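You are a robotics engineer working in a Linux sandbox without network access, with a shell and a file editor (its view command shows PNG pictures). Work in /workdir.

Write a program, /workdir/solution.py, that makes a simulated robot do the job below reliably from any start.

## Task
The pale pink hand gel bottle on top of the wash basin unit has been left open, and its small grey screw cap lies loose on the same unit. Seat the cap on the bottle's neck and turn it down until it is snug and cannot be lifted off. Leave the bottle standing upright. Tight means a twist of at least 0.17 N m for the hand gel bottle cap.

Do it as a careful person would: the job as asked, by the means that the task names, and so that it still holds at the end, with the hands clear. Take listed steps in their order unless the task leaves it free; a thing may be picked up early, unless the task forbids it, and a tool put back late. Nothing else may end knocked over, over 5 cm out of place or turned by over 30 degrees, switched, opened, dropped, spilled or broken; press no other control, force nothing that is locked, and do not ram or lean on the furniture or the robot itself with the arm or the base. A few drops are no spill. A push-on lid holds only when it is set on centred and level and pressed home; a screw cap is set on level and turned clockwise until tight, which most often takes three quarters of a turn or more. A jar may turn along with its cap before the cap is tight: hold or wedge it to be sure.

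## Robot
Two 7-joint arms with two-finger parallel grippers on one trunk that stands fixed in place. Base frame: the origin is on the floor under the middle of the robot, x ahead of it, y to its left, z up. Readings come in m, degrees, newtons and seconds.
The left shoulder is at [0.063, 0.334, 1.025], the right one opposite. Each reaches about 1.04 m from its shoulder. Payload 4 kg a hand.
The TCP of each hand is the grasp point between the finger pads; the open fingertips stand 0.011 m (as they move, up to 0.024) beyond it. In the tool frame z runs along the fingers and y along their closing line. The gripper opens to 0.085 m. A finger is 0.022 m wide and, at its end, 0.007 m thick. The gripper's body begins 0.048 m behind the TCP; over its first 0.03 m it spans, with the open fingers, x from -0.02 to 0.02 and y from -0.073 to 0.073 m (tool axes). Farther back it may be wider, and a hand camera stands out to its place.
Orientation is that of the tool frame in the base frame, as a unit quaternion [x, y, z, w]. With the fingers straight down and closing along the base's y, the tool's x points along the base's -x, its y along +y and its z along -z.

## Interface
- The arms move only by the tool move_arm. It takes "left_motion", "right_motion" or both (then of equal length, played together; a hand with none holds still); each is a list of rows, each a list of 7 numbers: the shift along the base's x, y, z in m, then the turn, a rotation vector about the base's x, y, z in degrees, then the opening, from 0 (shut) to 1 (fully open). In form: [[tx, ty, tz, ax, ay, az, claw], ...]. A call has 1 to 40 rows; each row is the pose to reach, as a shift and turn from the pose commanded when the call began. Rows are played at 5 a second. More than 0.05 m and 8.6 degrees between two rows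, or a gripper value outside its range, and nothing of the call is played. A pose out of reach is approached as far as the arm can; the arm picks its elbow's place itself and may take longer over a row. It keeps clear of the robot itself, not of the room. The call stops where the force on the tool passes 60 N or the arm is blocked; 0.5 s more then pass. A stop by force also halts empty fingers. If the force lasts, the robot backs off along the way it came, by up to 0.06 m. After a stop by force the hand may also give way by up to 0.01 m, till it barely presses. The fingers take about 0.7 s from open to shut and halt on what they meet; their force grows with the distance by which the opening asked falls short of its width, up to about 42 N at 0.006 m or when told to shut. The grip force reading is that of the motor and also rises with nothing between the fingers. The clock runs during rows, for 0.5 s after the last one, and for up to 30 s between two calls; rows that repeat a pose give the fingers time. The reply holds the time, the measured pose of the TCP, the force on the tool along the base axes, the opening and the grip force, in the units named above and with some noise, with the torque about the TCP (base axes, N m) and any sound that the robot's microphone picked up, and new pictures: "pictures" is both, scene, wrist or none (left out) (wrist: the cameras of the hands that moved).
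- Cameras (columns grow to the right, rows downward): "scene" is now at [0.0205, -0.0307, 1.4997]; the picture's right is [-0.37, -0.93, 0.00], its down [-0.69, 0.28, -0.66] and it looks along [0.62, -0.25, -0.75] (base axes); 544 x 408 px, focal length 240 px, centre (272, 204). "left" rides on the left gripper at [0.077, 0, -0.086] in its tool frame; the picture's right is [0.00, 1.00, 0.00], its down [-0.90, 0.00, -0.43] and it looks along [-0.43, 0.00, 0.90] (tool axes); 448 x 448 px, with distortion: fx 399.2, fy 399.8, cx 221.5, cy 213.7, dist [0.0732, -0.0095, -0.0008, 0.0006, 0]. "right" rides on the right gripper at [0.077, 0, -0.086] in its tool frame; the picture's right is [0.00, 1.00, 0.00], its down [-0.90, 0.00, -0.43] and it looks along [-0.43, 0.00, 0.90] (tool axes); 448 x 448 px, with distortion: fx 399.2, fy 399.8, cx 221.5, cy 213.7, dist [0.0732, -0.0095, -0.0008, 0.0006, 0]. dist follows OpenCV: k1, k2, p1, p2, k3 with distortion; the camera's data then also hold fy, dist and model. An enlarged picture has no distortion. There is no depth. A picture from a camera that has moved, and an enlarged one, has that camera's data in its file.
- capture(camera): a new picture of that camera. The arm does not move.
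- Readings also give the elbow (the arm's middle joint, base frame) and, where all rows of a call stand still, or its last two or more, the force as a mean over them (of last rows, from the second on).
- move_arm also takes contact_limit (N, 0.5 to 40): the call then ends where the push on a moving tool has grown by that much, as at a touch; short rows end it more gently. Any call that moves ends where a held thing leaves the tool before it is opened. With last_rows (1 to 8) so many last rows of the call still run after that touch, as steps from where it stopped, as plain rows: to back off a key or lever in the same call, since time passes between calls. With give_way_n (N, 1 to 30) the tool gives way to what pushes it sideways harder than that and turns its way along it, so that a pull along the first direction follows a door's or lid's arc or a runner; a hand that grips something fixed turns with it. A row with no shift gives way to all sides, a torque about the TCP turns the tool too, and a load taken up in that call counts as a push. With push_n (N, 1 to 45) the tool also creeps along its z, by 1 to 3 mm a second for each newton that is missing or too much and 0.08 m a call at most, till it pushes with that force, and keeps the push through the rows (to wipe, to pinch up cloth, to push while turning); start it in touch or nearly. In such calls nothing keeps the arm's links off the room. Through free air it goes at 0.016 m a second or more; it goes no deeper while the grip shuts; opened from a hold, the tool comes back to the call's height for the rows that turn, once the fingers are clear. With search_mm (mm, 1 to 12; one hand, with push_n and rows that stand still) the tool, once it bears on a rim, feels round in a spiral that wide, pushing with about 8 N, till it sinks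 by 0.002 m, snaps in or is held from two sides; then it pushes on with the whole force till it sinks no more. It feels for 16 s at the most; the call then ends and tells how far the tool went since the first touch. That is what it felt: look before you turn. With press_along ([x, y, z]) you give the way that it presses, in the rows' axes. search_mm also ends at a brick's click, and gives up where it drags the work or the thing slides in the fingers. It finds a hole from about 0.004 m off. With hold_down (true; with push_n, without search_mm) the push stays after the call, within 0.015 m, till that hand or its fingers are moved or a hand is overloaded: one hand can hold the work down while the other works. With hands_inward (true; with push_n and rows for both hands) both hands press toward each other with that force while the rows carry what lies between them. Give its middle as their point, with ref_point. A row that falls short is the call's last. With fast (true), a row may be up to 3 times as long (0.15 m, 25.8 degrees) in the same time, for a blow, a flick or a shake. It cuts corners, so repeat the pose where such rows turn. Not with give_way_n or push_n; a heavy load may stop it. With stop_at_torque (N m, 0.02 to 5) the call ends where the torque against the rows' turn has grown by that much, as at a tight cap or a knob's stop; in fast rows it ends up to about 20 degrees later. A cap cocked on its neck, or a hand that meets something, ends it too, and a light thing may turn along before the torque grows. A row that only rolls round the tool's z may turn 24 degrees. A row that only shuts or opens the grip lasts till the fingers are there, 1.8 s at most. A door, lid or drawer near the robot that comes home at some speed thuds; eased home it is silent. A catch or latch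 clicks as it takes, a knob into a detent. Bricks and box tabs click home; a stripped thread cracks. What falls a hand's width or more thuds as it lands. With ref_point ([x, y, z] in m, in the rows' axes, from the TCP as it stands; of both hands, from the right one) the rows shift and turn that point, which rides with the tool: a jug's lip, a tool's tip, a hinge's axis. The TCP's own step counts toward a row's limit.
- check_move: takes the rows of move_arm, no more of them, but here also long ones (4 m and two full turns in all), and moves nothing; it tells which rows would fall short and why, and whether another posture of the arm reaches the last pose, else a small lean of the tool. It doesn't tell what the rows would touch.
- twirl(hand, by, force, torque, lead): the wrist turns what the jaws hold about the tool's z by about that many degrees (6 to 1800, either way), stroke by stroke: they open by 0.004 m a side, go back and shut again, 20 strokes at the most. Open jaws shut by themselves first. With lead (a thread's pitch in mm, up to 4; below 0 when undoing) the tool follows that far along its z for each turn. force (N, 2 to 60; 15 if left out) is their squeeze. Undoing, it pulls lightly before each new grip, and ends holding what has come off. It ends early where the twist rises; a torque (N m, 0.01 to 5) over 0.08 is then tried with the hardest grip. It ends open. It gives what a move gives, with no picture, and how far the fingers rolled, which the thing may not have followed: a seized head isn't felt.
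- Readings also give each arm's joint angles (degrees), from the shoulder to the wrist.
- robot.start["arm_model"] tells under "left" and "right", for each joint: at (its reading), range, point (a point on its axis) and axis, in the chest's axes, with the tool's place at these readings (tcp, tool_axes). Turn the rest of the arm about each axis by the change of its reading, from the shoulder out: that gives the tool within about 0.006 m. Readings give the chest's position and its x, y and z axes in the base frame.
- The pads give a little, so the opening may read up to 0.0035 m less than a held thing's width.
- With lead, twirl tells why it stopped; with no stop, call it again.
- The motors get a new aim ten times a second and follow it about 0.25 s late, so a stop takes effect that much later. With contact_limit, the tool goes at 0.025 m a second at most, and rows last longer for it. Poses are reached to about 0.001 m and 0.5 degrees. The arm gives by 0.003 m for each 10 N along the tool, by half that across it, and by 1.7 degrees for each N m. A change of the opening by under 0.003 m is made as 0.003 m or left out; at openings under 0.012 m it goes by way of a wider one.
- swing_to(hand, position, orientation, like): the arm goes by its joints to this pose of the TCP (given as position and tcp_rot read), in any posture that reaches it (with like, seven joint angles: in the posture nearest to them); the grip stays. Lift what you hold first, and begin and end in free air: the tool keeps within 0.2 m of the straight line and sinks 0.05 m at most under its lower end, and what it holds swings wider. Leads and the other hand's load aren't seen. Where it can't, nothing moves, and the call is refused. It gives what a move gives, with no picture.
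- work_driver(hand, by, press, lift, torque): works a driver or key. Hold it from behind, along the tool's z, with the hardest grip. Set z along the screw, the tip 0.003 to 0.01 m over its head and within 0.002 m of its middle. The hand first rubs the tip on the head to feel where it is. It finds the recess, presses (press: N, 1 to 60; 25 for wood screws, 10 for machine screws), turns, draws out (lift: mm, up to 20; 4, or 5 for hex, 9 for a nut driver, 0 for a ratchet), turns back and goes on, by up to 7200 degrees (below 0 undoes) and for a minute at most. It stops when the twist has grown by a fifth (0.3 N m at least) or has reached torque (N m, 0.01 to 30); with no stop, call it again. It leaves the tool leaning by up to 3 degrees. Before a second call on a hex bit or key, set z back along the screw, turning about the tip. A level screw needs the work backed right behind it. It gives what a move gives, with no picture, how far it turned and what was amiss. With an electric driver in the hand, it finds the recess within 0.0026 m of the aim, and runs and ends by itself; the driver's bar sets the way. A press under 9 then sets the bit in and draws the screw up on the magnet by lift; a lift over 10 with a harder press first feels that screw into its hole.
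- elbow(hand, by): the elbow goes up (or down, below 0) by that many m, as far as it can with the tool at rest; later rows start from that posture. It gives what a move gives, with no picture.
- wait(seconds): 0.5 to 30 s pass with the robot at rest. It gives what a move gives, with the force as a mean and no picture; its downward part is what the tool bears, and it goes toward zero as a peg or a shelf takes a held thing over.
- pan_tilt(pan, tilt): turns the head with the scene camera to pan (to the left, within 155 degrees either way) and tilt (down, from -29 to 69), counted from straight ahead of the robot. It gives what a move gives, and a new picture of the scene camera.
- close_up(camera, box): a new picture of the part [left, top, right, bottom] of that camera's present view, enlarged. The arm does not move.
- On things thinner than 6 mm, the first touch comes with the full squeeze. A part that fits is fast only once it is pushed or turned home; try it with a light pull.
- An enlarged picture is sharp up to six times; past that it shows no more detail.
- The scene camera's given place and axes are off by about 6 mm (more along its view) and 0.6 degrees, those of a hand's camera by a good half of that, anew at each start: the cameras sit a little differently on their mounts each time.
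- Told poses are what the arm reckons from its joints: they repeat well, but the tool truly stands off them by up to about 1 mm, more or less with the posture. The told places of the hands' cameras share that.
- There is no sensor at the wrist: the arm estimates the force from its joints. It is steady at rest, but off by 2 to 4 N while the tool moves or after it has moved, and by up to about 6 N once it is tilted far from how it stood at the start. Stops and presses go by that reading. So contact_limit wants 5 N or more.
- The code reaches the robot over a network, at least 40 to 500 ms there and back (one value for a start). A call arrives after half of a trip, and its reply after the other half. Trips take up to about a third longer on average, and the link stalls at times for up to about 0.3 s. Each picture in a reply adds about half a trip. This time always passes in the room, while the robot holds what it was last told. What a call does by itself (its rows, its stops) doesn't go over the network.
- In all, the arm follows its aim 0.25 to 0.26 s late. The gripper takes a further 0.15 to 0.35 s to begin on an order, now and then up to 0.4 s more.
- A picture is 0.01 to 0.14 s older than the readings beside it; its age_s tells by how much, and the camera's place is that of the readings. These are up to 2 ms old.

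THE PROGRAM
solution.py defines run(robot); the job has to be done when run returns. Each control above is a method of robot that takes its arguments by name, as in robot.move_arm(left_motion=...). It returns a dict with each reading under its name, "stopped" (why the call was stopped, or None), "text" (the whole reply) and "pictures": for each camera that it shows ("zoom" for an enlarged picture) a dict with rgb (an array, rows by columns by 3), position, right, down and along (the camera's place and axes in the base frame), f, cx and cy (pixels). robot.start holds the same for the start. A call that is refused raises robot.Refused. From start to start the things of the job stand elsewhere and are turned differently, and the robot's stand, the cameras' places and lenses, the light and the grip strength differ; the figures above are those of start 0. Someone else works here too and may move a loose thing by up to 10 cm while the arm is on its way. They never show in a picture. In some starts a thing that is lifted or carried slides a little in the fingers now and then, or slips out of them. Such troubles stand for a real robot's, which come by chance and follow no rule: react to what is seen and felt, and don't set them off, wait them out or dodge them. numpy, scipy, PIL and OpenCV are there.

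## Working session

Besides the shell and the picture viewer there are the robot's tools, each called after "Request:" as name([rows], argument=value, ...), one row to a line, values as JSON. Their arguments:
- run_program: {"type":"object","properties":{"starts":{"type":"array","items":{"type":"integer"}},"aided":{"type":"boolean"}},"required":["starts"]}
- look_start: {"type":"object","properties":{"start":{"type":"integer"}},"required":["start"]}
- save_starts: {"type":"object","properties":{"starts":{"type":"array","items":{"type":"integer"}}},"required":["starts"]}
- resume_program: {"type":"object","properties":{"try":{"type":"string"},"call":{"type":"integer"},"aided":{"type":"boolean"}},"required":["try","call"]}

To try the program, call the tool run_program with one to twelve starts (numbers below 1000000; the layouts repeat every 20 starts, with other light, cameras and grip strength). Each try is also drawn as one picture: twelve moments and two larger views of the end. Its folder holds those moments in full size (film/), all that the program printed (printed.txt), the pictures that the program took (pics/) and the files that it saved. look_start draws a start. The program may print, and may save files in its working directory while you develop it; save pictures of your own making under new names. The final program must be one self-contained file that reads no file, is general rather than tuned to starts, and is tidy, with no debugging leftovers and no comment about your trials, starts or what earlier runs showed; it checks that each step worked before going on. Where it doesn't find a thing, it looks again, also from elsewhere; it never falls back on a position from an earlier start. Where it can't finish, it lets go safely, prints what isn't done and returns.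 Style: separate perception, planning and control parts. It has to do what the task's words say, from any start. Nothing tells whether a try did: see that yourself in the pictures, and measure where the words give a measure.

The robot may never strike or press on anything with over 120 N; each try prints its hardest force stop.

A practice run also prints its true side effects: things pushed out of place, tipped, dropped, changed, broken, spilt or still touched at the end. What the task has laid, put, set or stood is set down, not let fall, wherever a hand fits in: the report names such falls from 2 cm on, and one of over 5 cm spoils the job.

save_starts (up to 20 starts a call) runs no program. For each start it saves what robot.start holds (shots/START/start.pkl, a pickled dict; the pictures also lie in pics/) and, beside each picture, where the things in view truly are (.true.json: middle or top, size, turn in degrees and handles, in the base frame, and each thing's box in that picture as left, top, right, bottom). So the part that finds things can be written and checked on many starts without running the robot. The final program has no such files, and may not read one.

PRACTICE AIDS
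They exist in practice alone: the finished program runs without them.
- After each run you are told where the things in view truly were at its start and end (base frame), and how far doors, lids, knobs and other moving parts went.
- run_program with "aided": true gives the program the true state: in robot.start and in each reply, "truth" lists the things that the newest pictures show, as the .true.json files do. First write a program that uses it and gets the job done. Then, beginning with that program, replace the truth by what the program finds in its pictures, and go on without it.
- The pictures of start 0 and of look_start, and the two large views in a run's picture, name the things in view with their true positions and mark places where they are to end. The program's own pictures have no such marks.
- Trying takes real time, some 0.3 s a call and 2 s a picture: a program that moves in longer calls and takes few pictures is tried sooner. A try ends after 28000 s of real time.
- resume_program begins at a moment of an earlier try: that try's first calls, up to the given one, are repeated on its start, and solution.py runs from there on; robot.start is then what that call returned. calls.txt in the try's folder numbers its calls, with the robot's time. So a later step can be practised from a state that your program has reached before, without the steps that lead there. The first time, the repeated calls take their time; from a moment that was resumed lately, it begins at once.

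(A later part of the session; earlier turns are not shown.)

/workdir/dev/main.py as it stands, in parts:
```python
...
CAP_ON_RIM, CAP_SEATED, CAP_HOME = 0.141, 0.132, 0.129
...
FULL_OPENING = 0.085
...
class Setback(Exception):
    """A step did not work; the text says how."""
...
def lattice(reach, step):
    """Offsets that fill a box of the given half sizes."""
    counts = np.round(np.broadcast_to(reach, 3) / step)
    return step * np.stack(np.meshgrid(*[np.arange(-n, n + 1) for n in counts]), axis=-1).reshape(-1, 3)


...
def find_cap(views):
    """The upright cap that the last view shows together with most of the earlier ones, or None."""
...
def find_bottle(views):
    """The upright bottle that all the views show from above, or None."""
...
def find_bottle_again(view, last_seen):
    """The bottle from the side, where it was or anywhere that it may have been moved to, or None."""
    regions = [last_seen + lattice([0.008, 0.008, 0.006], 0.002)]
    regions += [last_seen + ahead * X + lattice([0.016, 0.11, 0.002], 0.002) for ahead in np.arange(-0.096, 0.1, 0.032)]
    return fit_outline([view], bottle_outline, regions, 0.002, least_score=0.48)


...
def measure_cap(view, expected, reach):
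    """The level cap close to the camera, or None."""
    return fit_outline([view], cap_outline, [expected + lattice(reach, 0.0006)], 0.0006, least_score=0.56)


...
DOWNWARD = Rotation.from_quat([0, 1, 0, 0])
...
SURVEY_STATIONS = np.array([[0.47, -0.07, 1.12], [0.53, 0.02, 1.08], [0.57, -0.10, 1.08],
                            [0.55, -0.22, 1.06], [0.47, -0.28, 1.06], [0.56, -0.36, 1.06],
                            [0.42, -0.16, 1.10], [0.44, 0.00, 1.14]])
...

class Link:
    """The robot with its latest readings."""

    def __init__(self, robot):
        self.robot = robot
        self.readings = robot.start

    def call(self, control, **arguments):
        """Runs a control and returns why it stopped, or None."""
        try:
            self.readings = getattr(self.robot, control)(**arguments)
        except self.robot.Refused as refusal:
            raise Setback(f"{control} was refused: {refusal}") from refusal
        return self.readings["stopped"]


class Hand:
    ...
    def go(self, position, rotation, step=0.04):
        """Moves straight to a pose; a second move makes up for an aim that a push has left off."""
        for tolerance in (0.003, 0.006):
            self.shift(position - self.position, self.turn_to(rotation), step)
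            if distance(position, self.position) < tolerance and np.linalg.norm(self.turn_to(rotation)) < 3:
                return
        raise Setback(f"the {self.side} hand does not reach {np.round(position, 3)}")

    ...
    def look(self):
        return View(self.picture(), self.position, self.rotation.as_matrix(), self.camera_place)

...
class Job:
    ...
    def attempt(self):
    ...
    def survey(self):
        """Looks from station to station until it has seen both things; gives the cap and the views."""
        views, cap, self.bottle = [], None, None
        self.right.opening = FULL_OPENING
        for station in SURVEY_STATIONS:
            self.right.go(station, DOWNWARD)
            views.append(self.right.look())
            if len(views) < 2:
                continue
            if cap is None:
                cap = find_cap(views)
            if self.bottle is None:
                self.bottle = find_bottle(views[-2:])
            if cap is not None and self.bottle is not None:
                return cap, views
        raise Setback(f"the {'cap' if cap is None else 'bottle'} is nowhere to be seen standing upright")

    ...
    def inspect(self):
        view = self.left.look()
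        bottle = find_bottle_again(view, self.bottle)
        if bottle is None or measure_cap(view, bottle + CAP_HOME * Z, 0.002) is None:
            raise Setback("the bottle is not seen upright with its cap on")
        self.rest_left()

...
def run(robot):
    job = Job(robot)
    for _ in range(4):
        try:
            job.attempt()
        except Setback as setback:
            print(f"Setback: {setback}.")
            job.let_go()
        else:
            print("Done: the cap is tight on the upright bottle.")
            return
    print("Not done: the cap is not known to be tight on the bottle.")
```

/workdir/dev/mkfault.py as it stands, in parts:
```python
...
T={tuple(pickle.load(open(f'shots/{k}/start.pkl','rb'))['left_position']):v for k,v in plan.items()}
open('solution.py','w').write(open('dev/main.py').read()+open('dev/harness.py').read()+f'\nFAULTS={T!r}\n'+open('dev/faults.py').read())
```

```bash
cd /workdir && cp dev/main.py dev/main_v2.py && python - <<'EOF'
p='dev/main.py'
s=open(p).read()
old=s[s.index("        views, cap, self.bottle = [], None, None\n"):s.index("        raise Setback(f\"the {'cap' if cap is None")]
new='''        views, cap, bottle = [], None, None
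        self.right.opening = FULL_OPENING
        for station in SURVEY_STATIONS:
            self.right.go(station, DOWNWARD)
            views.append(self.right.look())
            if len(views) < 2:
                continue
            if cap is None:
                cap = find_cap(views)
            if bottle is None:
                bottle = find_bottle(views[-2:])
            if cap is not None and bottle is not None:
                self.bottle = bottle
                return cap, views
'''
s=s.replace(old,new)
s=s.replace("measure_cap(view, bottle + CAP_HOME * Z, 0.002) is None","measure_cap(view, bottle + CAP_HOME * Z, [0.005, 0.003, 0.002]) is None")
s=s.replace("    for _ in range(4):\n        try:\n            job.attempt()","    for _ in range(ATTEMPTS):\n        try:\n            job.attempt()")
s=s.replace('''    print("Not done: the cap is not known to be tight on the bottle.")''',
'''    if job.cap_on_neck:
        print("Not done: the cap is on the neck, but is not known to be tight.")
    else:
        print("Not done: the cap is not on the bottle.")''')
s=s.replace('''class Link:
''','''ATTEMPTS = 5


class Link:
''')
s=s.replace('''    regions += [last_seen + ahead * X + lattice([0.016, 0.11, 0.002], 0.002) for ahead in np.arange(-0.096, 0.1, 0.032)]
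''','''    regions += [last_seen + ahead * X + lattice([0.016, 0.11, 0.002], 0.002)
                for ahead in np.arange(-0.096, 0.1, 0.032)]
''')
open(p,'w').write(s)
EOF
diff dev/main_v2.py dev/main.py; awk 'length>120' dev/main.py; python -m pyflakes dev/main.py 2>&1 | head; cp dev/main.py solution.py; python -c "import solution"
```

```text
303c303,304
<     regions += [last_seen + ahead * X + lattice([0.016, 0.11, 0.002], 0.002) for ahead in np.arange(-0.096, 0.1, 0.032)]
---
>     regions += [last_seen + ahead * X + lattice([0.016, 0.11, 0.002], 0.002)
>                 for ahead in np.arange(-0.096, 0.1, 0.032)]
388a390,392
> ATTEMPTS = 5
> 
> 
529c533
<         views, cap, self.bottle = [], None, None
---
>         views, cap, bottle = [], None, None
538,540c542,545
<             if self.bottle is None:
<                 self.bottle = find_bottle(views[-2:])
<             if cap is not None and self.bottle is not None:
---
>             if bottle is None:
>                 bottle = find_bottle(views[-2:])
>             if cap is not None and bottle is not None:
>                 self.bottle = bottle
777c782
<         if bottle is None or measure_cap(view, bottle + CAP_HOME * Z, 0.002) is None:
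---
>         if bottle is None or measure_cap(view, bottle + CAP_HOME * Z, [0.005, 0.003, 0.002]) is None:
806c811
<     for _ in range(4):
---
>     for _ in range(ATTEMPTS):
815c820,823
<     print("Not done: the cap is not known to be tight on the bottle.")
---
>     if job.cap_on_neck:
>         print("Not done: the cap is on the neck, but is not known to be tight.")
>     else:
>         print("Not done: the cap is not on the bottle.")
python3.13: No module named pyflakes
```

Request:
run_program(starts=[200,201,202,203,204,205,206,207,208,209])

```text
start 200: the program ran to its end; ended at 111 s after 65 calls; force stops 0; side effects: none; picture: runs/017_start200/film.png
truly, at the start (base frame, m): hand gel bottle middle [0.622, -0.045, 0.894], turned 80.0 degrees; hand gel bottle cap middle [0.52, -0.055, 0.836], turned 180.0 degrees
truly, at the end (base frame, m): hand gel bottle middle [0.622, -0.045, 0.895], turned 80.0 degrees; hand gel bottle cap middle [0.622, -0.045, 0.957], turned -90.0 degrees; hot basin tap middle [0.8, -0.275, 0.945], turned to 0.0 degrees (shut 0.0, open 150.0); night oil bottle cap middle [0.865, -0.059, 0.936], turned -80.0 degrees; nail brush middle [0.875, -0.149, 0.841], turned -100.0 degrees; night oil bottle middle [0.865, -0.059, 0.884], turned -80.0 degrees; yellow toothbrush button middle [0.915, -0.118, 0.95], slid to -0.0 (shut 0.0, open 0.003); cold basin tap middle [0.8, -0.477, 0.945], turned to 0.0 degrees (shut 0.0, open 150.0); toothbrush beaker middle [0.915, -0.219, 0.881], turned -90.0 degrees; toothpaste tube middle [0.931, -0.231, 0.924], turned -90.0 degrees; electric toothbrush middle [0.93, -0.124, 0.96], turned -110.0 degrees; basin plug middle [0.615, -0.452, 0.73], turned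 180.0 degrees; cleansing water bottle cap middle [0.95, -0.044, 1.007], turned -80.0 degrees; face wash tube middle [0.925, -0.387, 0.917], turned -110.0 degrees; cleansing water bottle middle [0.95, -0.044, 0.92], turned -80.0 degrees; toothbrush middle [0.905, -0.507, 0.918], turned -90.0 degrees
truly, parts that move: hot basin tap turns from 0 (shut) to 150 (open) degrees: 0 at the start, 0 to 0 on the way, 0 at the end; yellow toothbrush button slides from 0 (shut) to 3 (open) mm: -0 at the start, -0 to -0 on the way, -0 at the end; cold basin tap turns from 0 (shut) to 150 (open) degrees: 0 at the start, 0 to 0 on the way, 0 at the end
Done: the cap is tight on the upright bottle.

start 201: the program ran to its end; ended at 144 s after 78 calls; force stops 0; side effects: none; picture: runs/017_start201/film.png
truly, at the start (base frame, m): hand gel bottle middle [0.669, 0.052, 0.894], turned 152.0 degrees; hand gel bottle cap middle [0.52, 0.045, 0.836], turned -180.0 degrees; washing machine start button middle [0.414, 0.458, 0.76], slid to -0.0 (shut 0.0, open 0.002)
truly, at the end (base frame, m): hand gel bottle middle [0.67, 0.052, 0.895], turned 152.0 degrees; hand gel bottle cap middle [0.67, 0.052, 0.957], turned -90.0 degrees; hot basin tap middle [0.8, -0.175, 0.945], turned to 0.0 degrees (shut 0.0, open 150.0); night oil bottle cap middle [0.865, 0.042, 0.936], turned -80.0 degrees; nail brush middle [0.875, -0.049, 0.841], turned -100.0 degrees; cold basin tap middle [0.8, -0.377, 0.945], turned to 0.0 degrees (shut 0.0, open 150.0); night oil bottle middle [0.865, 0.042, 0.884], turned -80.0 degrees; basin plug middle [0.615, -0.352, 0.73], turned -180.0 degrees; yellow toothbrush button middle [0.915, -0.018, 0.95], slid to -0.0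 (shut 0.0, open 0.003); toothbrush beaker middle [0.915, -0.118, 0.881], turned -90.0 degrees; toothpaste tube middle [0.931, -0.13, 0.924], turned -90.0 degrees; electric toothbrush middle [0.93, -0.023, 0.96], turned -110.0 degrees; face wash tube middle [0.925, -0.287, 0.917], turned -110.0 degrees; cleansing water bottle cap middle [0.95, 0.056, 1.007], turned -80.0 degrees; cleansing water bottle middle [0.95, 0.056, 0.92], turned -80.0 degrees
truly, parts that move: washing machine start button slides from 0 (shut) to 2 (open) mm: -0 at the start, -0 to -0 on the way, -0 at the end; hot basin tap turns from 0 (shut) to 150 (open) degrees: 0 at the start, 0 to 0 on the way, 0 at the end; yellow toothbrush button slides from 0 (shut) to 3 (open) mm: -0 at the start, -0 to -0 on the way, -0 at the end; cold basin tap turns from 0 (shut) to 150 (open) degrees: 0 at the start, 0 to 0 on the way, 0 at the end
Done: the cap is tight on the upright bottle.

start 202: the program ran to its end; ended at 128 s after 75 calls; force stops 0; side effects: none; picture: runs/017_start202/film.png
truly, at the start (base frame, m): hand gel bottle middle [0.722, 0.008, 0.894], turned -167.0 degrees; hand gel bottle cap middle [0.57, -0.005, 0.836], turned -180.0 degrees
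truly, at the end (base frame, m): hand gel bottle middle [0.722, 0.008, 0.895], turned -167.0 degrees; hand gel bottle cap middle [0.722, 0.008, 0.957], turned -90.0 degrees; hot basin tap middle [0.85, -0.225, 0.945], turned to 0.0 degrees (shut 0.0, open 150.0); night oil bottle cap middle [0.915, -0.008, 0.936], turned -80.0 degrees; basin plug middle [0.665, -0.402, 0.73], turned -180.0 degrees; nail brush middle [0.925, -0.099, 0.841], turned -100.0 degrees; night oil bottle middle [0.915, -0.008, 0.884], turned -80.0 degrees; cold basin tap middle [0.85, -0.427, 0.945], turned to 0.0 degrees (shut 0.0, open 150.0); yellow toothbrush button middle [0.965, -0.068, 0.95], slid to -0.0 (shut 0.0, open 0.003); toothbrush beaker middle [0.965, -0.168, 0.881], turned -90.0 degrees; toothpaste tube middle [0.981, -0.18, 0.924], turned -90.0 degrees; electric toothbrush middle [0.98, -0.073, 0.96], turned -110.0 degrees
truly, parts that move: hot basin tap turns from 0 (shut) to 150 (open) degrees: 0 at the start, 0 to 0 on the way, 0 at the end; washing machine start button slides from 0 (shut) to 2 (open) mm: -0 at the start, -0 to -0 on the way, -0 at the end; yellow toothbrush button slides from 0 (shut) to 3 (open) mm: -0 at the start, -0 to -0 on the way, -0 at the end; cold basin tap turns from 0 (shut) to 150 (open) degrees: 0 at the start, 0 to 0 on the way, 0 at the end
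Done: the cap is tight on the upright bottle.

start 203: the program ran to its end; ended at 145 s after 78 calls; force stops 0; side effects: none; picture: runs/017_start203/film.png
truly, at the start (base frame, m): hand gel bottle middle [0.605, 0.058, 0.894], turned -172.0 degrees; hand gel bottle cap middle [0.52, 0.045, 0.836], turned 180.0 degrees; washing machine start button middle [0.414, 0.458, 0.76], slid to -0.0 (shut 0.0, open 0.002)
truly, at the end (base frame, m): hand gel bottle middle [0.605, 0.058, 0.895], turned -172.0 degrees; hand gel bottle cap middle [0.605, 0.058, 0.957], turned -90.0 degrees; hot basin tap middle [0.8, -0.175, 0.945], turned to 0.0 degrees (shut 0.0, open 150.0); night oil bottle cap middle [0.865, 0.041, 0.936], turned -80.0 degrees; nail brush middle [0.875, -0.049, 0.841], turned -100.0 degrees; night oil bottle middle [0.865, 0.041, 0.884], turned -80.0 degrees; cold basin tap middle [0.8, -0.377, 0.945], turned to 0.0 degrees (shut 0.0, open 150.0); basin plug middle [0.615, -0.352, 0.73], turned 180.0 degrees; yellow toothbrush button middle [0.915, -0.018, 0.95], slid to -0.0 (shut 0.0, open 0.003); toothbrush beaker middle [0.915, -0.119, 0.881], turned -90.0 degrees; toothpaste tube middle [0.931, -0.131, 0.924], turned -90.0 degrees; electric toothbrush middle [0.93, -0.024, 0.96], turned -110.0 degrees; face wash tube middle [0.925, -0.287, 0.917], turned -110.0 degrees; cleansing water bottle cap middle [0.95, 0.056, 1.007], turned -80.0 degrees; cleansing water bottle middle [0.95, 0.056, 0.92], turned -80.0 degrees
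truly, parts that move: washing machine start button slides from 0 (shut) to 2 (open) mm: -0 at the start, -0 to -0 on the way, -0 at the end; hot basin tap turns from 0 (shut) to 150 (open) degrees: 0 at the start, 0 to 0 on the way, 0 at the end; yellow toothbrush button slides from 0 (shut) to 3 (open) mm: -0 at the start, -0 to -0 on the way, -0 at the end; cold basin tap turns from 0 (shut) to 150 (open) degrees: 0 at the start, 0 to 0 on the way, 0 at the end
Done: the cap is tight on the upright bottle.

start 204: the program ran to its end; ended at 128 s after 80 calls; force stops 0; side effects: none; picture: runs/017_start204/film.png
truly, at the start (base frame, m): hand gel bottle middle [0.671, 0.001, 0.894], turned 160.0 degrees; hand gel bottle cap middle [0.57, -0.005, 0.836], turned 180.0 degrees
truly, at the end (base frame, m): hand gel bottle middle [0.671, 0.001, 0.895], turned 161.0 degrees; hand gel bottle cap middle [0.671, 0.001, 0.957], turned -90.0 degrees; hot basin tap middle [0.85, -0.225, 0.945], turned to 0.0 degrees (shut 0.0, open 150.0); night oil bottle cap middle [0.915, -0.009, 0.936], turned -80.0 degrees; basin plug middle [0.665, -0.402, 0.73], turned 180.0 degrees; cold basin tap middle [0.85, -0.427, 0.945], turned to 0.0 degrees (shut 0.0, open 150.0); nail brush middle [0.925, -0.099, 0.841], turned -100.0 degrees; night oil bottle middle [0.915, -0.009, 0.884], turned -80.0 degrees; yellow toothbrush button middle [0.965, -0.068, 0.95], slid to -0.0 (shut 0.0, open 0.003); toothbrush beaker middle [0.965, -0.169, 0.881], turned -90.0 degrees; toothpaste tube middle [0.981, -0.181, 0.924], turned -90.0 degrees; electric toothbrush middle [0.98, -0.074, 0.96], turned -110.0 degrees; face wash tube middle [0.975, -0.337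, 0.917], turned -110.0 degrees; cleansing water bottle cap middle [1.0, 0.006, 1.007], turned -80.0 degrees
truly, parts that move: hot basin tap turns from 0 (shut) to 150 (open) degrees: 0 at the start, 0 to 0 on the way, 0 at the end; washing machine start button slides from 0 (shut) to 2 (open) mm: -0 at the start, -0 to -0 on the way, -0 at the end; yellow toothbrush button slides from 0 (shut) to 3 (open) mm: -0 at the start, -0 to -0 on the way, -0 at the end; cold basin tap turns from 0 (shut) to 150 (open) degrees: 0 at the start, 0 to 0 on the way, 0 at the end
Done: the cap is tight on the upright bottle.

start 205: the program ran to its end; ended at 146 s after 80 calls; force stops 0; side effects: none; picture: runs/017_start205/film.png
truly, at the start (base frame, m): hand gel bottle middle [0.638, 0.002, 0.894], turned 92.0 degrees; hand gel bottle cap middle [0.52, -0.005, 0.836], turned 180.0 degrees
truly, at the end (base frame, m): hand gel bottle middle [0.638, 0.002, 0.895], turned 92.0 degrees; hand gel bottle cap middle [0.638, 0.002, 0.957], turned -90.0 degrees; hot basin tap middle [0.8, -0.225, 0.945], turned to 0.0 degrees (shut 0.0, open 150.0); night oil bottle cap middle [0.865, -0.009, 0.936], turned -80.0 degrees; nail brush middle [0.875, -0.099, 0.841], turned -100.0 degrees; night oil bottle middle [0.865, -0.009, 0.884], turned -80.0 degrees; yellow toothbrush button middle [0.915, -0.068, 0.95], slid to -0.0 (shut 0.0, open 0.003); cold basin tap middle [0.8, -0.427, 0.945], turned to 0.0 degrees (shut 0.0, open 150.0); toothbrush beaker middle [0.915, -0.169, 0.881], turned -90.0 degrees; toothpaste tube middle [0.931, -0.181, 0.924], turned -90.0 degrees; electric toothbrush middle [0.93, -0.074, 0.96], turned -110.0 degrees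; basin plug middle [0.615, -0.402, 0.73], turned 180.0 degrees; face wash tube middle [0.925, -0.337, 0.917], turned -110.0 degrees; cleansing water bottle cap middle [0.95, 0.006, 1.007], turned -80.0 degrees; cleansing water bottle middle [0.95, 0.006, 0.92], turned -80.0 degrees
truly, parts that move: hot basin tap turns from 0 (shut) to 150 (open) degrees: 0 at the start, 0 to 0 on the way, 0 at the end; yellow toothbrush button slides from 0 (shut) to 3 (open) mm: -0 at the start, -0 to -0 on the way, -0 at the end; cold basin tap turns from 0 (shut) to 150 (open) degrees: 0 at the start, 0 to 0 on the way, 0 at the end
Done: the cap is tight on the upright bottle.

start 206: the program ran to its end; ended at 129 s after 76 calls; force stops 0; side effects: none; picture: runs/017_start206/film.png
truly, at the start (base frame, m): hand gel bottle middle [0.671, 0.002, 0.894], turned -84.0 degrees; hand gel bottle cap middle [0.57, -0.005, 0.836], turned 180.0 degrees
truly, at the end (base frame, m): hand gel bottle middle [0.67, 0.002, 0.895], turned -84.0 degrees; hand gel bottle cap middle [0.67, 0.002, 0.957], turned -90.0 degrees; hot basin tap middle [0.85, -0.225, 0.945], turned to 0.0 degrees (shut 0.0, open 150.0); night oil bottle cap middle [0.915, -0.009, 0.936], turned -80.0 degrees; basin plug middle [0.665, -0.402, 0.73], turned 180.0 degrees; nail brush middle [0.925, -0.099, 0.841], turned -100.0 degrees; cold basin tap middle [0.85, -0.427, 0.945], turned to 0.0 degrees (shut 0.0, open 150.0); night oil bottle middle [0.915, -0.009, 0.884], turned -80.0 degrees; yellow toothbrush button middle [0.965, -0.068, 0.95], slid to -0.0 (shut 0.0, open 0.003); toothbrush beaker middle [0.965, -0.169, 0.881], turned -90.0 degrees; toothpaste tube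 middle [0.981, -0.181, 0.924], turned -90.0 degrees; electric toothbrush middle [0.98, -0.074, 0.96], turned -110.0 degrees; face wash tube middle [0.975, -0.337, 0.917], turned -110.0 degrees; cleansing water bottle cap middle [1.0, 0.006, 1.007], turned -80.0 degrees
truly, parts that move: hot basin tap turns from 0 (shut) to 150 (open) degrees: 0 at the start, 0 to 0 on the way, 0 at the end; washing machine start button slides from 0 (shut) to 2 (open) mm: -0 at the start, -0 to -0 on the way, -0 at the end; yellow toothbrush button slides from 0 (shut) to 3 (open) mm: -0 at the start, -0 to -0 on the way, -0 at the end; cold basin tap turns from 0 (shut) to 150 (open) degrees: 0 at the start, 0 to 0 on the way, 0 at the end
Done: the cap is tight on the upright bottle.

start 207: the program ran to its end; ended at 130 s after 80 calls; force stops 0; side effects: none; picture: runs/017_start207/film.png
truly, at the start (base frame, m): hand gel bottle middle [0.638, 0.003, 0.894], turned -127.0 degrees; hand gel bottle cap middle [0.52, -0.005, 0.836], turned 180.0 degrees
truly, at the end (base frame, m): hand gel bottle middle [0.639, 0.002, 0.895], turned -127.0 degrees; hand gel bottle cap middle [0.639, 0.002, 0.957], turned -90.0 degrees; hot basin tap middle [0.8, -0.225, 0.945], turned to 0.0 degrees (shut 0.0, open 150.0); night oil bottle cap middle [0.865, -0.009, 0.936], turned -80.0 degrees; nail brush middle [0.875, -0.099, 0.841], turned -100.0 degrees; night oil bottle middle [0.865, -0.009, 0.884], turned -80.0 degrees; yellow toothbrush button middle [0.915, -0.068, 0.95], slid to -0.0 (shut 0.0, open 0.003); cold basin tap middle [0.8, -0.427, 0.945], turned to 0.0 degrees (shut 0.0, open 150.0); toothbrush beaker middle [0.915, -0.169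, 0.881], turned -90.0 degrees; toothpaste tube middle [0.931, -0.181, 0.924], turned -90.0 degrees; electric toothbrush middle [0.93, -0.074, 0.96], turned -110.0 degrees; basin plug middle [0.615, -0.402, 0.73], turned 180.0 degrees; face wash tube middle [0.925, -0.337, 0.917], turned -110.0 degrees; cleansing water bottle cap middle [0.95, 0.006, 1.007], turned -80.0 degrees; cleansing water bottle middle [0.95, 0.006, 0.92], turned -80.0 degrees
truly, parts that move: hot basin tap turns from 0 (shut) to 150 (open) degrees: 0 at the start, 0 to 0 on the way, 0 at the end; washing machine start button slides from 0 (shut) to 2 (open) mm: -0 at the start, -0 to -0 on the way, -0 at the end; yellow toothbrush button slides from 0 (shut) to 3 (open) mm: -0 at the start, -0 to -0 on the way, -0 at the end; cold basin tap turns from 0 (shut) to 150 (open) degrees: 0 at the start, 0 to 0 on the way, 0 at the end
Done: the cap is tight on the upright bottle.

start 208: the program ran to its end; ended at 162 s after 81 calls; force stops 0; side effects: none; picture: runs/017_start208/film.png
truly, at the start (base frame, m): hand gel bottle middle [0.667, 0.053, 0.894], turned -52.0 degrees; hand gel bottle cap middle [0.52, 0.045, 0.836], turned -180.0 degrees; washing machine start button middle [0.414, 0.458, 0.76], slid to -0.0 (shut 0.0, open 0.002)
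truly, at the end (base frame, m): hand gel bottle middle [0.667, 0.054, 0.895], turned -48.0 degrees; hand gel bottle cap middle [0.667, 0.054, 0.957], turned -90.0 degrees; hot basin tap middle [0.8, -0.175, 0.945], turned to 0.0 degrees (shut 0.0, open 150.0); night oil bottle cap middle [0.865, 0.042, 0.936], turned -80.0 degrees; nail brush middle [0.875, -0.049, 0.841], turned -100.0 degrees; night oil bottle middle [0.865, 0.042, 0.884], turned -80.0 degrees; cold basin tap middle [0.8, -0.377, 0.945], turned to 0.0 degrees (shut 0.0, open 150.0); basin plug middle [0.615, -0.352, 0.73], turned -180.0 degrees; yellow toothbrush button middle [0.915, -0.018, 0.95], slid to -0.0 (shut 0.0, open 0.003); toothbrush beaker middle [0.915, -0.118, 0.881], turned -90.0 degrees; toothpaste tube middle [0.931, -0.13, 0.924], turned -90.0 degrees; electric toothbrush middle [0.93, -0.023, 0.96], turned -110.0 degrees; face wash tube middle [0.925, -0.287, 0.917], turned -110.0 degrees; cleansing water bottle cap middle [0.95, 0.056, 1.007], turned -80.0 degrees; cleansing water bottle middle [0.95, 0.056, 0.92], turned -80.0 degrees
truly, parts that move: washing machine start button slides from 0 (shut) to 2 (open) mm: -0 at the start, -0 to -0 on the way, -0 at the end; hot basin tap turns from 0 (shut) to 150 (open) degrees: 0 at the start, 0 to 0 on the way, 0 at the end; yellow toothbrush button slides from 0 (shut) to 3 (open) mm: -0 at the start, -0 to -0 on the way, -0 at the end; cold basin tap turns from 0 (shut) to 150 (open) degrees: 0 at the start, 0 to 0 on the way, 0 at the end
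Done: the cap is tight on the upright bottle.

start 209: the program ran to its end; ended at 139 s after 78 calls; force stops 0; side effects: none; picture: runs/017_start209/film.png
truly, at the start (base frame, m): hand gel bottle middle [0.666, 0.006, 0.894], turned -70.0 degrees; hand gel bottle cap middle [0.57, -0.005, 0.836], turned 180.0 degrees
truly, at the end (base frame, m): hand gel bottle middle [0.666, 0.006, 0.895], turned -71.0 degrees; hand gel bottle cap middle [0.666, 0.006, 0.957], turned -90.0 degrees; hot basin tap middle [0.85, -0.225, 0.945], turned to 0.0 degrees (shut 0.0, open 150.0); night oil bottle cap middle [0.915, -0.009, 0.936], turned -80.0 degrees; basin plug middle [0.665, -0.402, 0.73], turned 180.0 degrees; nail brush middle [0.925, -0.099, 0.841], turned -100.0 degrees; cold basin tap middle [0.85, -0.427, 0.945], turned to 0.0 degrees (shut 0.0, open 150.0); night oil bottle middle [0.915, -0.009, 0.884], turned -80.0 degrees; yellow toothbrush button middle [0.965, -0.068, 0.95], slid to -0.0 (shut 0.0, open 0.003); toothbrush beaker middle [0.965, -0.169, 0.881], turned -90.0 degrees; toothpaste tube middle [0.981, -0.181, 0.924], turned -90.0 degrees; electric toothbrush middle [0.98, -0.074, 0.96], turned -110.0 degrees; face wash tube middle [0.975, -0.337, 0.917], turned -110.0 degrees
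truly, parts that move: washing machine start button slides from 0 (shut) to 2 (open) mm: -0 at the start, -0 to -0 on the way, -0 at the end; hot basin tap turns from 0 (shut) to 150 (open) degrees: 0 at the start, 0 to 0 on the way, 0 at the end; yellow toothbrush button slides from 0 (shut) to 3 (open) mm: -0 at the start, -0 to -0 on the way, -0 at the end; cold basin tap turns from 0 (shut) to 150 (open) degrees: 0 at the start, 0 to 0 on the way, 0 at the end
Done: the cap is tight on the upright bottle.
```

View /workdir/runs/017_start208/film.png

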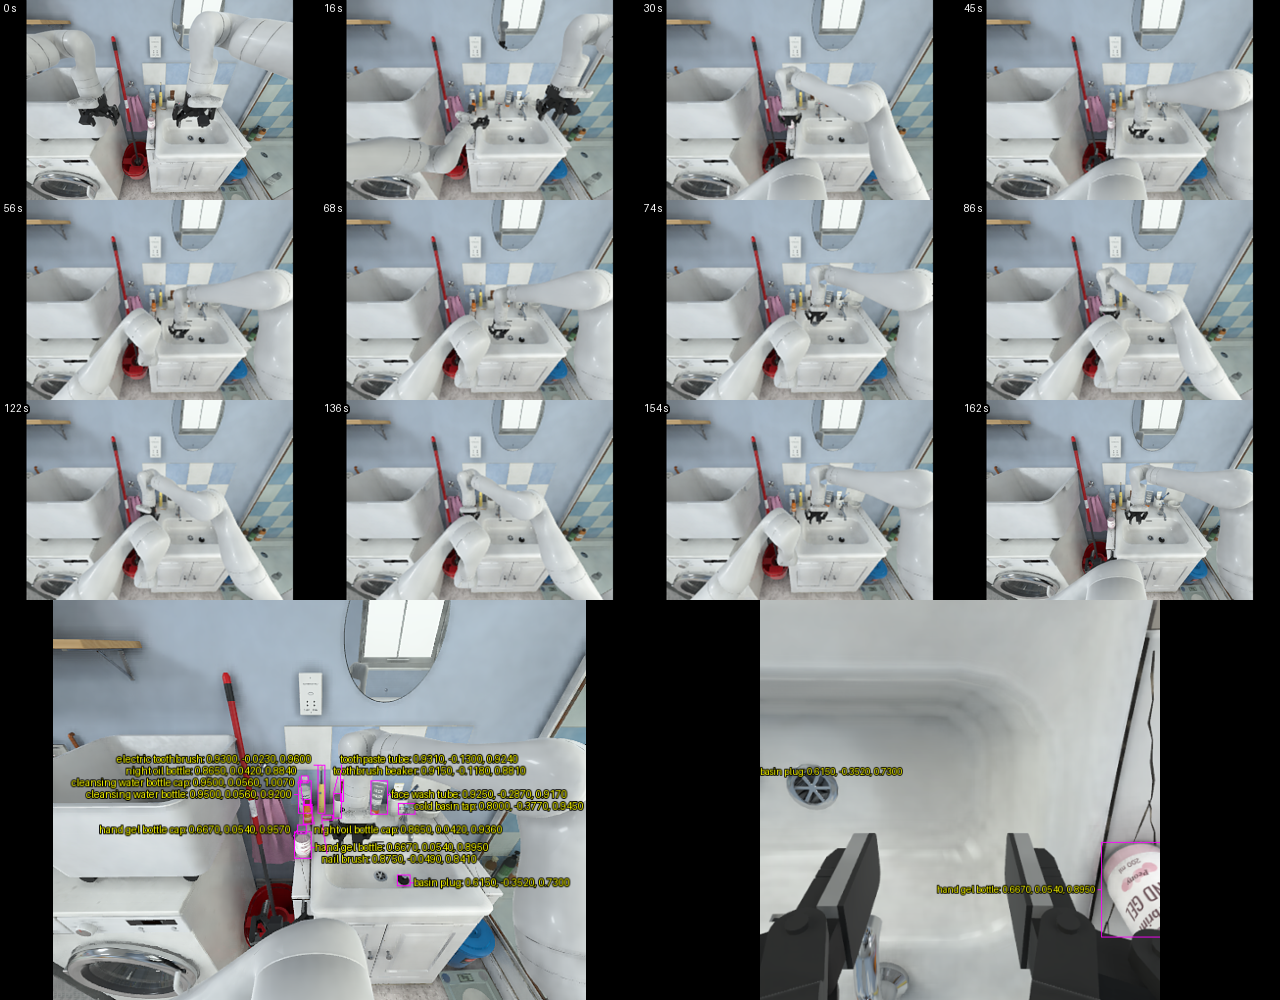

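Request:
run_program(starts=[210,211,212,213,214,215,216,217,218,219])

```text
start 210: the program ran to its end; ended at 136 s after 77 calls; force stops 0; side effects: none; picture: runs/018_start210/film.png
truly, at the start (base frame, m): hand gel bottle middle [0.632, 0.049, 0.894], turned -170.0 degrees; hand gel bottle cap middle [0.52, 0.045, 0.836], turned 180.0 degrees; washing machine start button middle [0.414, 0.458, 0.76], slid to -0.0 (shut 0.0, open 0.002)
truly, at the end (base frame, m): hand gel bottle middle [0.633, 0.049, 0.895], turned -170.0 degrees; hand gel bottle cap middle [0.633, 0.049, 0.957], turned -90.0 degrees; hot basin tap middle [0.8, -0.175, 0.945], turned to 0.0 degrees (shut 0.0, open 150.0); night oil bottle cap middle [0.865, 0.041, 0.936], turned -80.0 degrees; cold basin tap middle [0.8, -0.377, 0.945], turned to 0.0 degrees (shut 0.0, open 150.0); nail brush middle [0.875, -0.049, 0.841], turned -100.0 degrees; night oil bottle middle [0.865, 0.041, 0.884], turned -80.0 degrees; basin plug middle [0.615, -0.352, 0.73], turned 180.0 degrees; yellow toothbrush button middle [0.915, -0.018, 0.95], slid to -0.0 (shut 0.0, open 0.003); toothbrush beaker middle [0.915, -0.119, 0.881], turned -90.0 degrees; toothpaste tube middle [0.931, -0.131, 0.924], turned -90.0 degrees; electric toothbrush middle [0.93, -0.024, 0.96], turned -110.0 degrees; face wash tube middle [0.925, -0.287, 0.917], turned -110.0 degrees; cleansing water bottle cap middle [0.95, 0.056, 1.007], turned -80.0 degrees; cleansing water bottle middle [0.95, 0.056, 0.92], turned -80.0 degrees
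truly, parts that move: washing machine start button slides from 0 (shut) to 2 (open) mm: -0 at the start, -0 to -0 on the way, -0 at the end; hot basin tap turns from 0 (shut) to 150 (open) degrees: 0 at the start, 0 to 0 on the way, 0 at the end; yellow toothbrush button slides from 0 (shut) to 3 (open) mm: -0 at the start, -0 to -0 on the way, -0 at the end; cold basin tap turns from 0 (shut) to 150 (open) degrees: 0 at the start, 0 to 0 on the way, 0 at the end
Done: the cap is tight on the upright bottle.

start 211: the program ran to its end; ended at 105 s after 66 calls; force stops 0; side effects: none; picture: runs/018_start211/film.png
truly, at the start (base frame, m): hand gel bottle middle [0.624, -0.048, 0.894], turned -58.0 degrees; hand gel bottle cap middle [0.52, -0.055, 0.836], turned -180.0 degrees; hot basin tap middle [0.8, -0.275, 0.945], turned to 0.0 degrees (shut 0.0, open 150.0)
truly, at the end (base frame, m): hand gel bottle middle [0.625, -0.049, 0.895], turned -59.0 degrees; hand gel bottle cap middle [0.625, -0.049, 0.957], turned -89.0 degrees; hot basin tap middle [0.8, -0.275, 0.945], turned to 0.0 degrees (shut 0.0, open 150.0); night oil bottle cap middle [0.865, -0.058, 0.936], turned -80.0 degrees; nail brush middle [0.875, -0.149, 0.841], turned -100.0 degrees; night oil bottle middle [0.865, -0.058, 0.884], turned -80.0 degrees; yellow toothbrush button middle [0.915, -0.118, 0.95], slid to -0.0 (shut 0.0, open 0.003); cold basin tap middle [0.8, -0.477, 0.945], turned to 0.0 degrees (shut 0.0, open 150.0); toothbrush beaker middle [0.915, -0.218, 0.881], turned -90.0 degrees; toothpaste tube middle [0.931, -0.23, 0.924], turned -90.0 degrees; electric toothbrush middle [0.93, -0.123, 0.96], turned -110.0 degrees; basin plug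 middle [0.615, -0.452, 0.73], turned -180.0 degrees; face wash tube middle [0.925, -0.387, 0.917], turned -110.0 degrees; cleansing water bottle cap middle [0.95, -0.044, 1.007], turned -80.0 degrees; cleansing water bottle middle [0.95, -0.044, 0.92], turned -80.0 degrees; toothbrush middle [0.905, -0.506, 0.918], turned -90.0 degrees
truly, parts that move: hot basin tap turns from 0 (shut) to 150 (open) degrees: 0 at the start, 0 to 0 on the way, 0 at the end; washing machine start button slides from 0 (shut) to 2 (open) mm: -0 at the start, -0 to -0 on the way, -0 at the end; yellow toothbrush button slides from 0 (shut) to 3 (open) mm: -0 at the start, -0 to -0 on the way, -0 at the end; cold basin tap turns from 0 (shut) to 150 (open) degrees: 0 at the start, 0 to 0 on the way, 0 at the end
Done: the cap is tight on the upright bottle.

start 212: the program ran to its end; ended at 146 s after 85 calls; force stops 0; side effects: none; picture: runs/018_start212/film.png
truly, at the start (base frame, m): hand gel bottle middle [0.671, 0.001, 0.894], turned -62.0 degrees; hand gel bottle cap middle [0.52, -0.005, 0.836], turned 180.0 degrees; washing machine start button middle [0.414, 0.408, 0.76], slid to -0.0 (shut 0.0, open 0.002)
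truly, at the end (base frame, m): hand gel bottle middle [0.671, 0.0, 0.895], turned -63.0 degrees; hand gel bottle cap middle [0.671, 0.0, 0.957], turned -90.0 degrees; hot basin tap middle [0.8, -0.225, 0.945], turned to 0.0 degrees (shut 0.0, open 150.0); night oil bottle cap middle [0.865, -0.009, 0.936], turned -80.0 degrees; nail brush middle [0.875, -0.099, 0.841], turned -100.0 degrees; night oil bottle middle [0.865, -0.009, 0.884], turned -80.0 degrees; yellow toothbrush button middle [0.915, -0.068, 0.95], slid to -0.0 (shut 0.0, open 0.003); cold basin tap middle [0.8, -0.427, 0.945], turned to 0.0 degrees (shut 0.0, open 150.0); toothbrush beaker middle [0.915, -0.169, 0.881], turned -90.0 degrees; toothpaste tube middle [0.931, -0.181, 0.924], turned -90.0 degrees; electric toothbrush middle [0.93, -0.074, 0.96], turned -110.0 degrees; basin plug middle [0.615, -0.402, 0.73], turned 180.0 degrees; face wash tube middle [0.925, -0.337, 0.917], turned -110.0 degrees; cleansing water bottle cap middle [0.95, 0.006, 1.007], turned -80.0 degrees; cleansing water bottle middle [0.95, 0.006, 0.92], turned -80.0 degrees
truly, parts that move: washing machine start button slides from 0 (shut) to 2 (open) mm: -0 at the start, -0 to -0 on the way, -0 at the end; hot basin tap turns from 0 (shut) to 150 (open) degrees: 0 at the start, 0 to 0 on the way, 0 at the end; yellow toothbrush button slides from 0 (shut) to 3 (open) mm: -0 at the start, -0 to -0 on the way, -0 at the end; cold basin tap turns from 0 (shut) to 150 (open) degrees: 0 at the start, 0 to 0 on the way, 0 at the end
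Done: the cap is tight on the upright bottle.

start 213: the program ran to its end; ended at 144 s after 77 calls; force stops 0; side effects: none; picture: runs/018_start213/film.png
truly, at the start (base frame, m): hand gel bottle middle [0.672, 0.058, 0.894], turned -178.0 degrees; hand gel bottle cap middle [0.57, 0.045, 0.836], turned 180.0 degrees; washing machine start button middle [0.464, 0.458, 0.76], slid to -0.0 (shut 0.0, open 0.002); wheeled storage box middle [0.77, 0.584, 1.027], turned 180.0 degrees
truly, at the end (base frame, m): hand gel bottle middle [0.672, 0.058, 0.895], turned -178.0 degrees; hand gel bottle cap middle [0.672, 0.058, 0.957], turned -89.0 degrees; hot basin tap middle [0.85, -0.175, 0.945], turned to 0.0 degrees (shut 0.0, open 150.0); basin plug middle [0.665, -0.352, 0.73], turned 180.0 degrees; night oil bottle cap middle [0.915, 0.041, 0.936], turned -80.0 degrees; cold basin tap middle [0.85, -0.377, 0.945], turned to 0.0 degrees (shut 0.0, open 150.0); nail brush middle [0.925, -0.049, 0.841], turned -100.0 degrees; night oil bottle middle [0.915, 0.041, 0.884], turned -80.0 degrees; yellow toothbrush button middle [0.965, -0.018, 0.95], slid to -0.0 (shut 0.0, open 0.003); toothbrush beaker middle [0.965, -0.119, 0.881], turned -90.0 degrees; toothpaste tube middle [0.981, -0.131, 0.924], turned -90.0 degrees
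truly, parts that move: washing machine start button slides from 0 (shut) to 2 (open) mm: -0 at the start, -0 to -0 on the way, -0 at the end; hot basin tap turns from 0 (shut) to 150 (open) degrees: 0 at the start, 0 to 0 on the way, 0 at the end; yellow toothbrush button slides from 0 (shut) to 3 (open) mm: -0 at the start, -0 to -0 on the way, -0 at the end; cold basin tap turns from 0 (shut) to 150 (open) degrees: 0 at the start, 0 to 0 on the way, 0 at the end
Done: the cap is tight on the upright bottle.

start 214: the program ran to its end; ended at 125 s after 75 calls; force stops 0; side effects: none; picture: runs/018_start214/film.png
truly, at the start (base frame, m): hand gel bottle middle [0.606, 0.053, 0.894], turned -103.0 degrees; hand gel bottle cap middle [0.52, 0.045, 0.836], turned 180.0 degrees; hot basin tap middle [0.8, -0.175, 0.945], turned to 0.0 degrees (shut 0.0, open 150.0)
truly, at the end (base frame, m): hand gel bottle middle [0.606, 0.053, 0.895], turned -104.0 degrees; hand gel bottle cap middle [0.606, 0.053, 0.957], turned -90.0 degrees; hot basin tap middle [0.8, -0.175, 0.945], turned to 0.0 degrees (shut 0.0, open 150.0); night oil bottle cap middle [0.865, 0.041, 0.936], turned -80.0 degrees; nail brush middle [0.875, -0.049, 0.841], turned -100.0 degrees; night oil bottle middle [0.865, 0.041, 0.884], turned -80.0 degrees; cold basin tap middle [0.8, -0.377, 0.945], turned to 0.0 degrees (shut 0.0, open 150.0); basin plug middle [0.615, -0.352, 0.73], turned 180.0 degrees; yellow toothbrush button middle [0.915, -0.018, 0.95], slid to -0.0 (shut 0.0, open 0.003); toothbrush beaker middle [0.915, -0.119, 0.881], turned -90.0 degrees; toothpaste tube middle [0.931, -0.131, 0.924], turned -90.0 degrees; electric toothbrush middle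 [0.93, -0.024, 0.96], turned -110.0 degrees; face wash tube middle [0.925, -0.287, 0.917], turned -110.0 degrees; cleansing water bottle cap middle [0.95, 0.056, 1.007], turned -80.0 degrees; cleansing water bottle middle [0.95, 0.056, 0.92], turned -80.0 degrees
truly, parts that move: hot basin tap turns from 0 (shut) to 150 (open) degrees: 0 at the start, 0 to 0 on the way, 0 at the end; yellow toothbrush button slides from 0 (shut) to 3 (open) mm: -0 at the start, -0 to -0 on the way, -0 at the end; cold basin tap turns from 0 (shut) to 150 (open) degrees: 0 at the start, 0 to 0 on the way, 0 at the end
Done: the cap is tight on the upright bottle.

start 215: the program ran to its end; ended at 127 s after 79 calls; force stops 0; side effects: none; picture: runs/018_start215/film.png
truly, at the start (base frame, m): hand gel bottle middle [0.727, 0.002, 0.894], turned 176.0 degrees; hand gel bottle cap middle [0.57, -0.005, 0.836], turned 180.0 degrees
truly, at the end (base frame, m): hand gel bottle middle [0.726, 0.002, 0.895], turned 171.0 degrees; hand gel bottle cap middle [0.726, 0.002, 0.957], turned -94.0 degrees; hot basin tap middle [0.85, -0.225, 0.945], turned to 0.0 degrees (shut 0.0, open 150.0); night oil bottle cap middle [0.915, -0.009, 0.936], turned -80.0 degrees; basin plug middle [0.665, -0.402, 0.73], turned 180.0 degrees; nail brush middle [0.925, -0.099, 0.841], turned -100.0 degrees; cold basin tap middle [0.85, -0.427, 0.945], turned to 0.0 degrees (shut 0.0, open 150.0); night oil bottle middle [0.915, -0.009, 0.884], turned -80.0 degrees; yellow toothbrush button middle [0.965, -0.068, 0.95], slid to -0.0 (shut 0.0, open 0.003); toothbrush beaker middle [0.965, -0.169, 0.881], turned -90.0 degrees; toothpaste tube middle [0.981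, -0.181, 0.924], turned -90.0 degrees; electric toothbrush middle [0.98, -0.074, 0.96], turned -110.0 degrees; face wash tube middle [0.975, -0.337, 0.917], turned -110.0 degrees; cleansing water bottle cap middle [1.0, 0.006, 1.007], turned -80.0 degrees
truly, parts that move: hot basin tap turns from 0 (shut) to 150 (open) degrees: 0 at the start, 0 to 0 on the way, 0 at the end; washing machine start button slides from 0 (shut) to 2 (open) mm: -0 at the start, -0 to -0 on the way, -0 at the end; yellow toothbrush button slides from 0 (shut) to 3 (open) mm: -0 at the start, -0 to -0 on the way, -0 at the end; cold basin tap turns from 0 (shut) to 150 (open) degrees: 0 at the start, 0 to 0 on the way, 0 at the end
Done: the cap is tight on the upright bottle.

start 216: the program ran to its end; ended at 122 s after 81 calls; force stops 0; side effects: none; picture: runs/018_start216/film.png
truly, at the start (base frame, m): hand gel bottle middle [0.623, 0.054, 0.894], turned -100.0 degrees; hand gel bottle cap middle [0.52, 0.045, 0.836], turned 180.0 degrees
truly, at the end (base frame, m): hand gel bottle middle [0.623, 0.054, 0.895], turned -100.0 degrees; hand gel bottle cap middle [0.623, 0.054, 0.957], turned -90.0 degrees; hot basin tap middle [0.8, -0.175, 0.945], turned to 0.0 degrees (shut 0.0, open 150.0); night oil bottle cap middle [0.865, 0.041, 0.936], turned -80.0 degrees; nail brush middle [0.875, -0.049, 0.841], turned -100.0 degrees; night oil bottle middle [0.865, 0.041, 0.884], turned -80.0 degrees; cold basin tap middle [0.8, -0.377, 0.945], turned to 0.0 degrees (shut 0.0, open 150.0); basin plug middle [0.615, -0.352, 0.73], turned 180.0 degrees; yellow toothbrush button middle [0.915, -0.018, 0.95], slid to -0.0 (shut 0.0, open 0.003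); toothbrush beaker middle [0.915, -0.119, 0.881], turned -90.0 degrees; toothpaste tube middle [0.931, -0.131, 0.924], turned -90.0 degrees; electric toothbrush middle [0.93, -0.024, 0.96], turned -110.0 degrees; face wash tube middle [0.925, -0.287, 0.917], turned -110.0 degrees; cleansing water bottle cap middle [0.95, 0.056, 1.007], turned -80.0 degrees; cleansing water bottle middle [0.95, 0.056, 0.92], turned -80.0 degrees
truly, parts that move: hot basin tap turns from 0 (shut) to 150 (open) degrees: 0 at the start, 0 to 0 on the way, 0 at the end; washing machine start button slides from 0 (shut) to 2 (open) mm: -0 at the start, -0 to -0 on the way, -0 at the end; yellow toothbrush button slides from 0 (shut) to 3 (open) mm: -0 at the start, -0 to -0 on the way, -0 at the end; cold basin tap turns from 0 (shut) to 150 (open) degrees: 0 at the start, 0 to 0 on the way, 0 at the end
Done: the cap is tight on the upright bottle.

start 217: the program ran to its end; ended at 141 s after 78 calls; force stops 0; side effects: none; picture: runs/018_start217/film.png
truly, at the start (base frame, m): hand gel bottle middle [0.621, 0.002, 0.894], turned -55.0 degrees; hand gel bottle cap middle [0.52, -0.005, 0.836], turned 180.0 degrees; hot basin tap middle [0.8, -0.225, 0.945], turned to 0.0 degrees (shut 0.0, open 150.0)
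truly, at the end (base frame, m): hand gel bottle middle [0.622, 0.002, 0.895], turned -55.0 degrees; hand gel bottle cap middle [0.622, 0.002, 0.957], turned -90.0 degrees; hot basin tap middle [0.8, -0.225, 0.945], turned to 0.0 degrees (shut 0.0, open 150.0); night oil bottle cap middle [0.865, -0.009, 0.936], turned -80.0 degrees; nail brush middle [0.875, -0.099, 0.841], turned -100.0 degrees; night oil bottle middle [0.865, -0.009, 0.884], turned -80.0 degrees; yellow toothbrush button middle [0.915, -0.068, 0.95], slid to -0.0 (shut 0.0, open 0.003); cold basin tap middle [0.8, -0.427, 0.945], turned to 0.0 degrees (shut 0.0, open 150.0); toothbrush beaker middle [0.915, -0.169, 0.881], turned -90.0 degrees; toothpaste tube middle [0.931, -0.181, 0.924], turned -90.0 degrees; electric toothbrush middle [0.93, -0.074, 0.96], turned -110.0 degrees; basin plug middle [0.615, -0.402, 0.73], turned 180.0 degrees; face wash tube middle [0.925, -0.337, 0.917], turned -110.0 degrees; cleansing water bottle cap middle [0.95, 0.006, 1.007], turned -80.0 degrees; cleansing water bottle middle [0.95, 0.006, 0.92], turned -80.0 degrees
truly, parts that move: hot basin tap turns from 0 (shut) to 150 (open) degrees: 0 at the start, 0 to 0 on the way, 0 at the end; washing machine start button slides from 0 (shut) to 2 (open) mm: -0 at the start, -0 to -0 on the way, -0 at the end; yellow toothbrush button slides from 0 (shut) to 3 (open) mm: -0 at the start, -0 to -0 on the way, -0 at the end; cold basin tap turns from 0 (shut) to 150 (open) degrees: 0 at the start, 0 to 0 on the way, 0 at the end
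Done: the cap is tight on the upright bottle.

start 218: the program ran to its end; ended at 151 s after 77 calls; force stops 0; side effects: none; picture: runs/018_start218/film.png
truly, at the start (base frame, m): hand gel bottle middle [0.619, 0.052, 0.894], turned 165.0 degrees; hand gel bottle cap middle [0.52, 0.045, 0.836], turned 180.0 degrees; washing machine start button middle [0.414, 0.458, 0.76], slid to -0.0 (shut 0.0, open 0.002)
truly, at the end (base frame, m): hand gel bottle middle [0.62, 0.052, 0.895], turned 164.0 degrees; hand gel bottle cap middle [0.62, 0.052, 0.957], turned -89.0 degrees; hot basin tap middle [0.8, -0.175, 0.945], turned to 0.0 degrees (shut 0.0, open 150.0); night oil bottle cap middle [0.865, 0.041, 0.936], turned -80.0 degrees; nail brush middle [0.875, -0.049, 0.841], turned -100.0 degrees; night oil bottle middle [0.865, 0.041, 0.884], turned -80.0 degrees; cold basin tap middle [0.8, -0.377, 0.945], turned to 0.0 degrees (shut 0.0, open 150.0); basin plug middle [0.615, -0.352, 0.73], turned 180.0 degrees; yellow toothbrush button middle [0.915, -0.018, 0.95], slid to -0.0 (shut 0.0, open 0.003); toothbrush beaker middle [0.915, -0.119, 0.881], turned -90.0 degrees; toothpaste tube middle [0.931, -0.131, 0.924], turned -90.0 degrees; electric toothbrush middle [0.93, -0.024, 0.96], turned -110.0 degrees; face wash tube middle [0.925, -0.287, 0.917], turned -110.0 degrees; cleansing water bottle cap middle [0.95, 0.056, 1.007], turned -80.0 degrees; cleansing water bottle middle [0.95, 0.056, 0.92], turned -80.0 degrees
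truly, parts that move: washing machine start button slides from 0 (shut) to 2 (open) mm: -0 at the start, -0 to -0 on the way, -0 at the end; hot basin tap turns from 0 (shut) to 150 (open) degrees: 0 at the start, 0 to 0 on the way, 0 at the end; yellow toothbrush button slides from 0 (shut) to 3 (open) mm: -0 at the start, -0 to -0 on the way, -0 at the end; cold basin tap turns from 0 (shut) to 150 (open) degrees: 0 at the start, 0 to 0 on the way, 0 at the end
Done: the cap is tight on the upright bottle.

start 219: the program ran to its end; ended at 135 s after 79 calls; force stops 0; side effects: none; picture: runs/018_start219/film.png
truly, at the start (base frame, m): hand gel bottle middle [0.717, 0.051, 0.894], turned 105.0 degrees; hand gel bottle cap middle [0.57, 0.045, 0.836], turned 180.0 degrees; washing machine start button middle [0.464, 0.458, 0.76], slid to -0.0 (shut 0.0, open 0.002)
truly, at the end (base frame, m): hand gel bottle middle [0.716, 0.05, 0.895], turned 105.0 degrees; hand gel bottle cap middle [0.716, 0.05, 0.957], turned -90.0 degrees; hot basin tap middle [0.85, -0.175, 0.945], turned to 0.0 degrees (shut 0.0, open 150.0); basin plug middle [0.665, -0.352, 0.73], turned 180.0 degrees; night oil bottle cap middle [0.915, 0.041, 0.936], turned -80.0 degrees; cold basin tap middle [0.85, -0.377, 0.945], turned to 0.0 degrees (shut 0.0, open 150.0); nail brush middle [0.925, -0.049, 0.841], turned -100.0 degrees; night oil bottle middle [0.915, 0.041, 0.884], turned -80.0 degrees; yellow toothbrush button middle [0.965, -0.018, 0.95], slid to -0.0 (shut 0.0, open 0.003); toothbrush beaker middle [0.965, -0.119, 0.881], turned -90.0 degrees; toothpaste tube middle [0.981, -0.131, 0.924], turned -90.0 degrees; electric toothbrush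 middle [0.98, -0.024, 0.96], turned -110.0 degrees
truly, parts that move: washing machine start button slides from 0 (shut) to 2 (open) mm: -0 at the start, -0 to -0 on the way, -0 at the end; hot basin tap turns from 0 (shut) to 150 (open) degrees: 0 at the start, 0 to 0 on the way, 0 at the end; yellow toothbrush button slides from 0 (shut) to 3 (open) mm: -0 at the start, -0 to -0 on the way, -0 at the end; cold basin tap turns from 0 (shut) to 150 (open) degrees: 0 at the start, 0 to 0 on the way, 0 at the end
Done: the cap is tight on the upright bottle.
```

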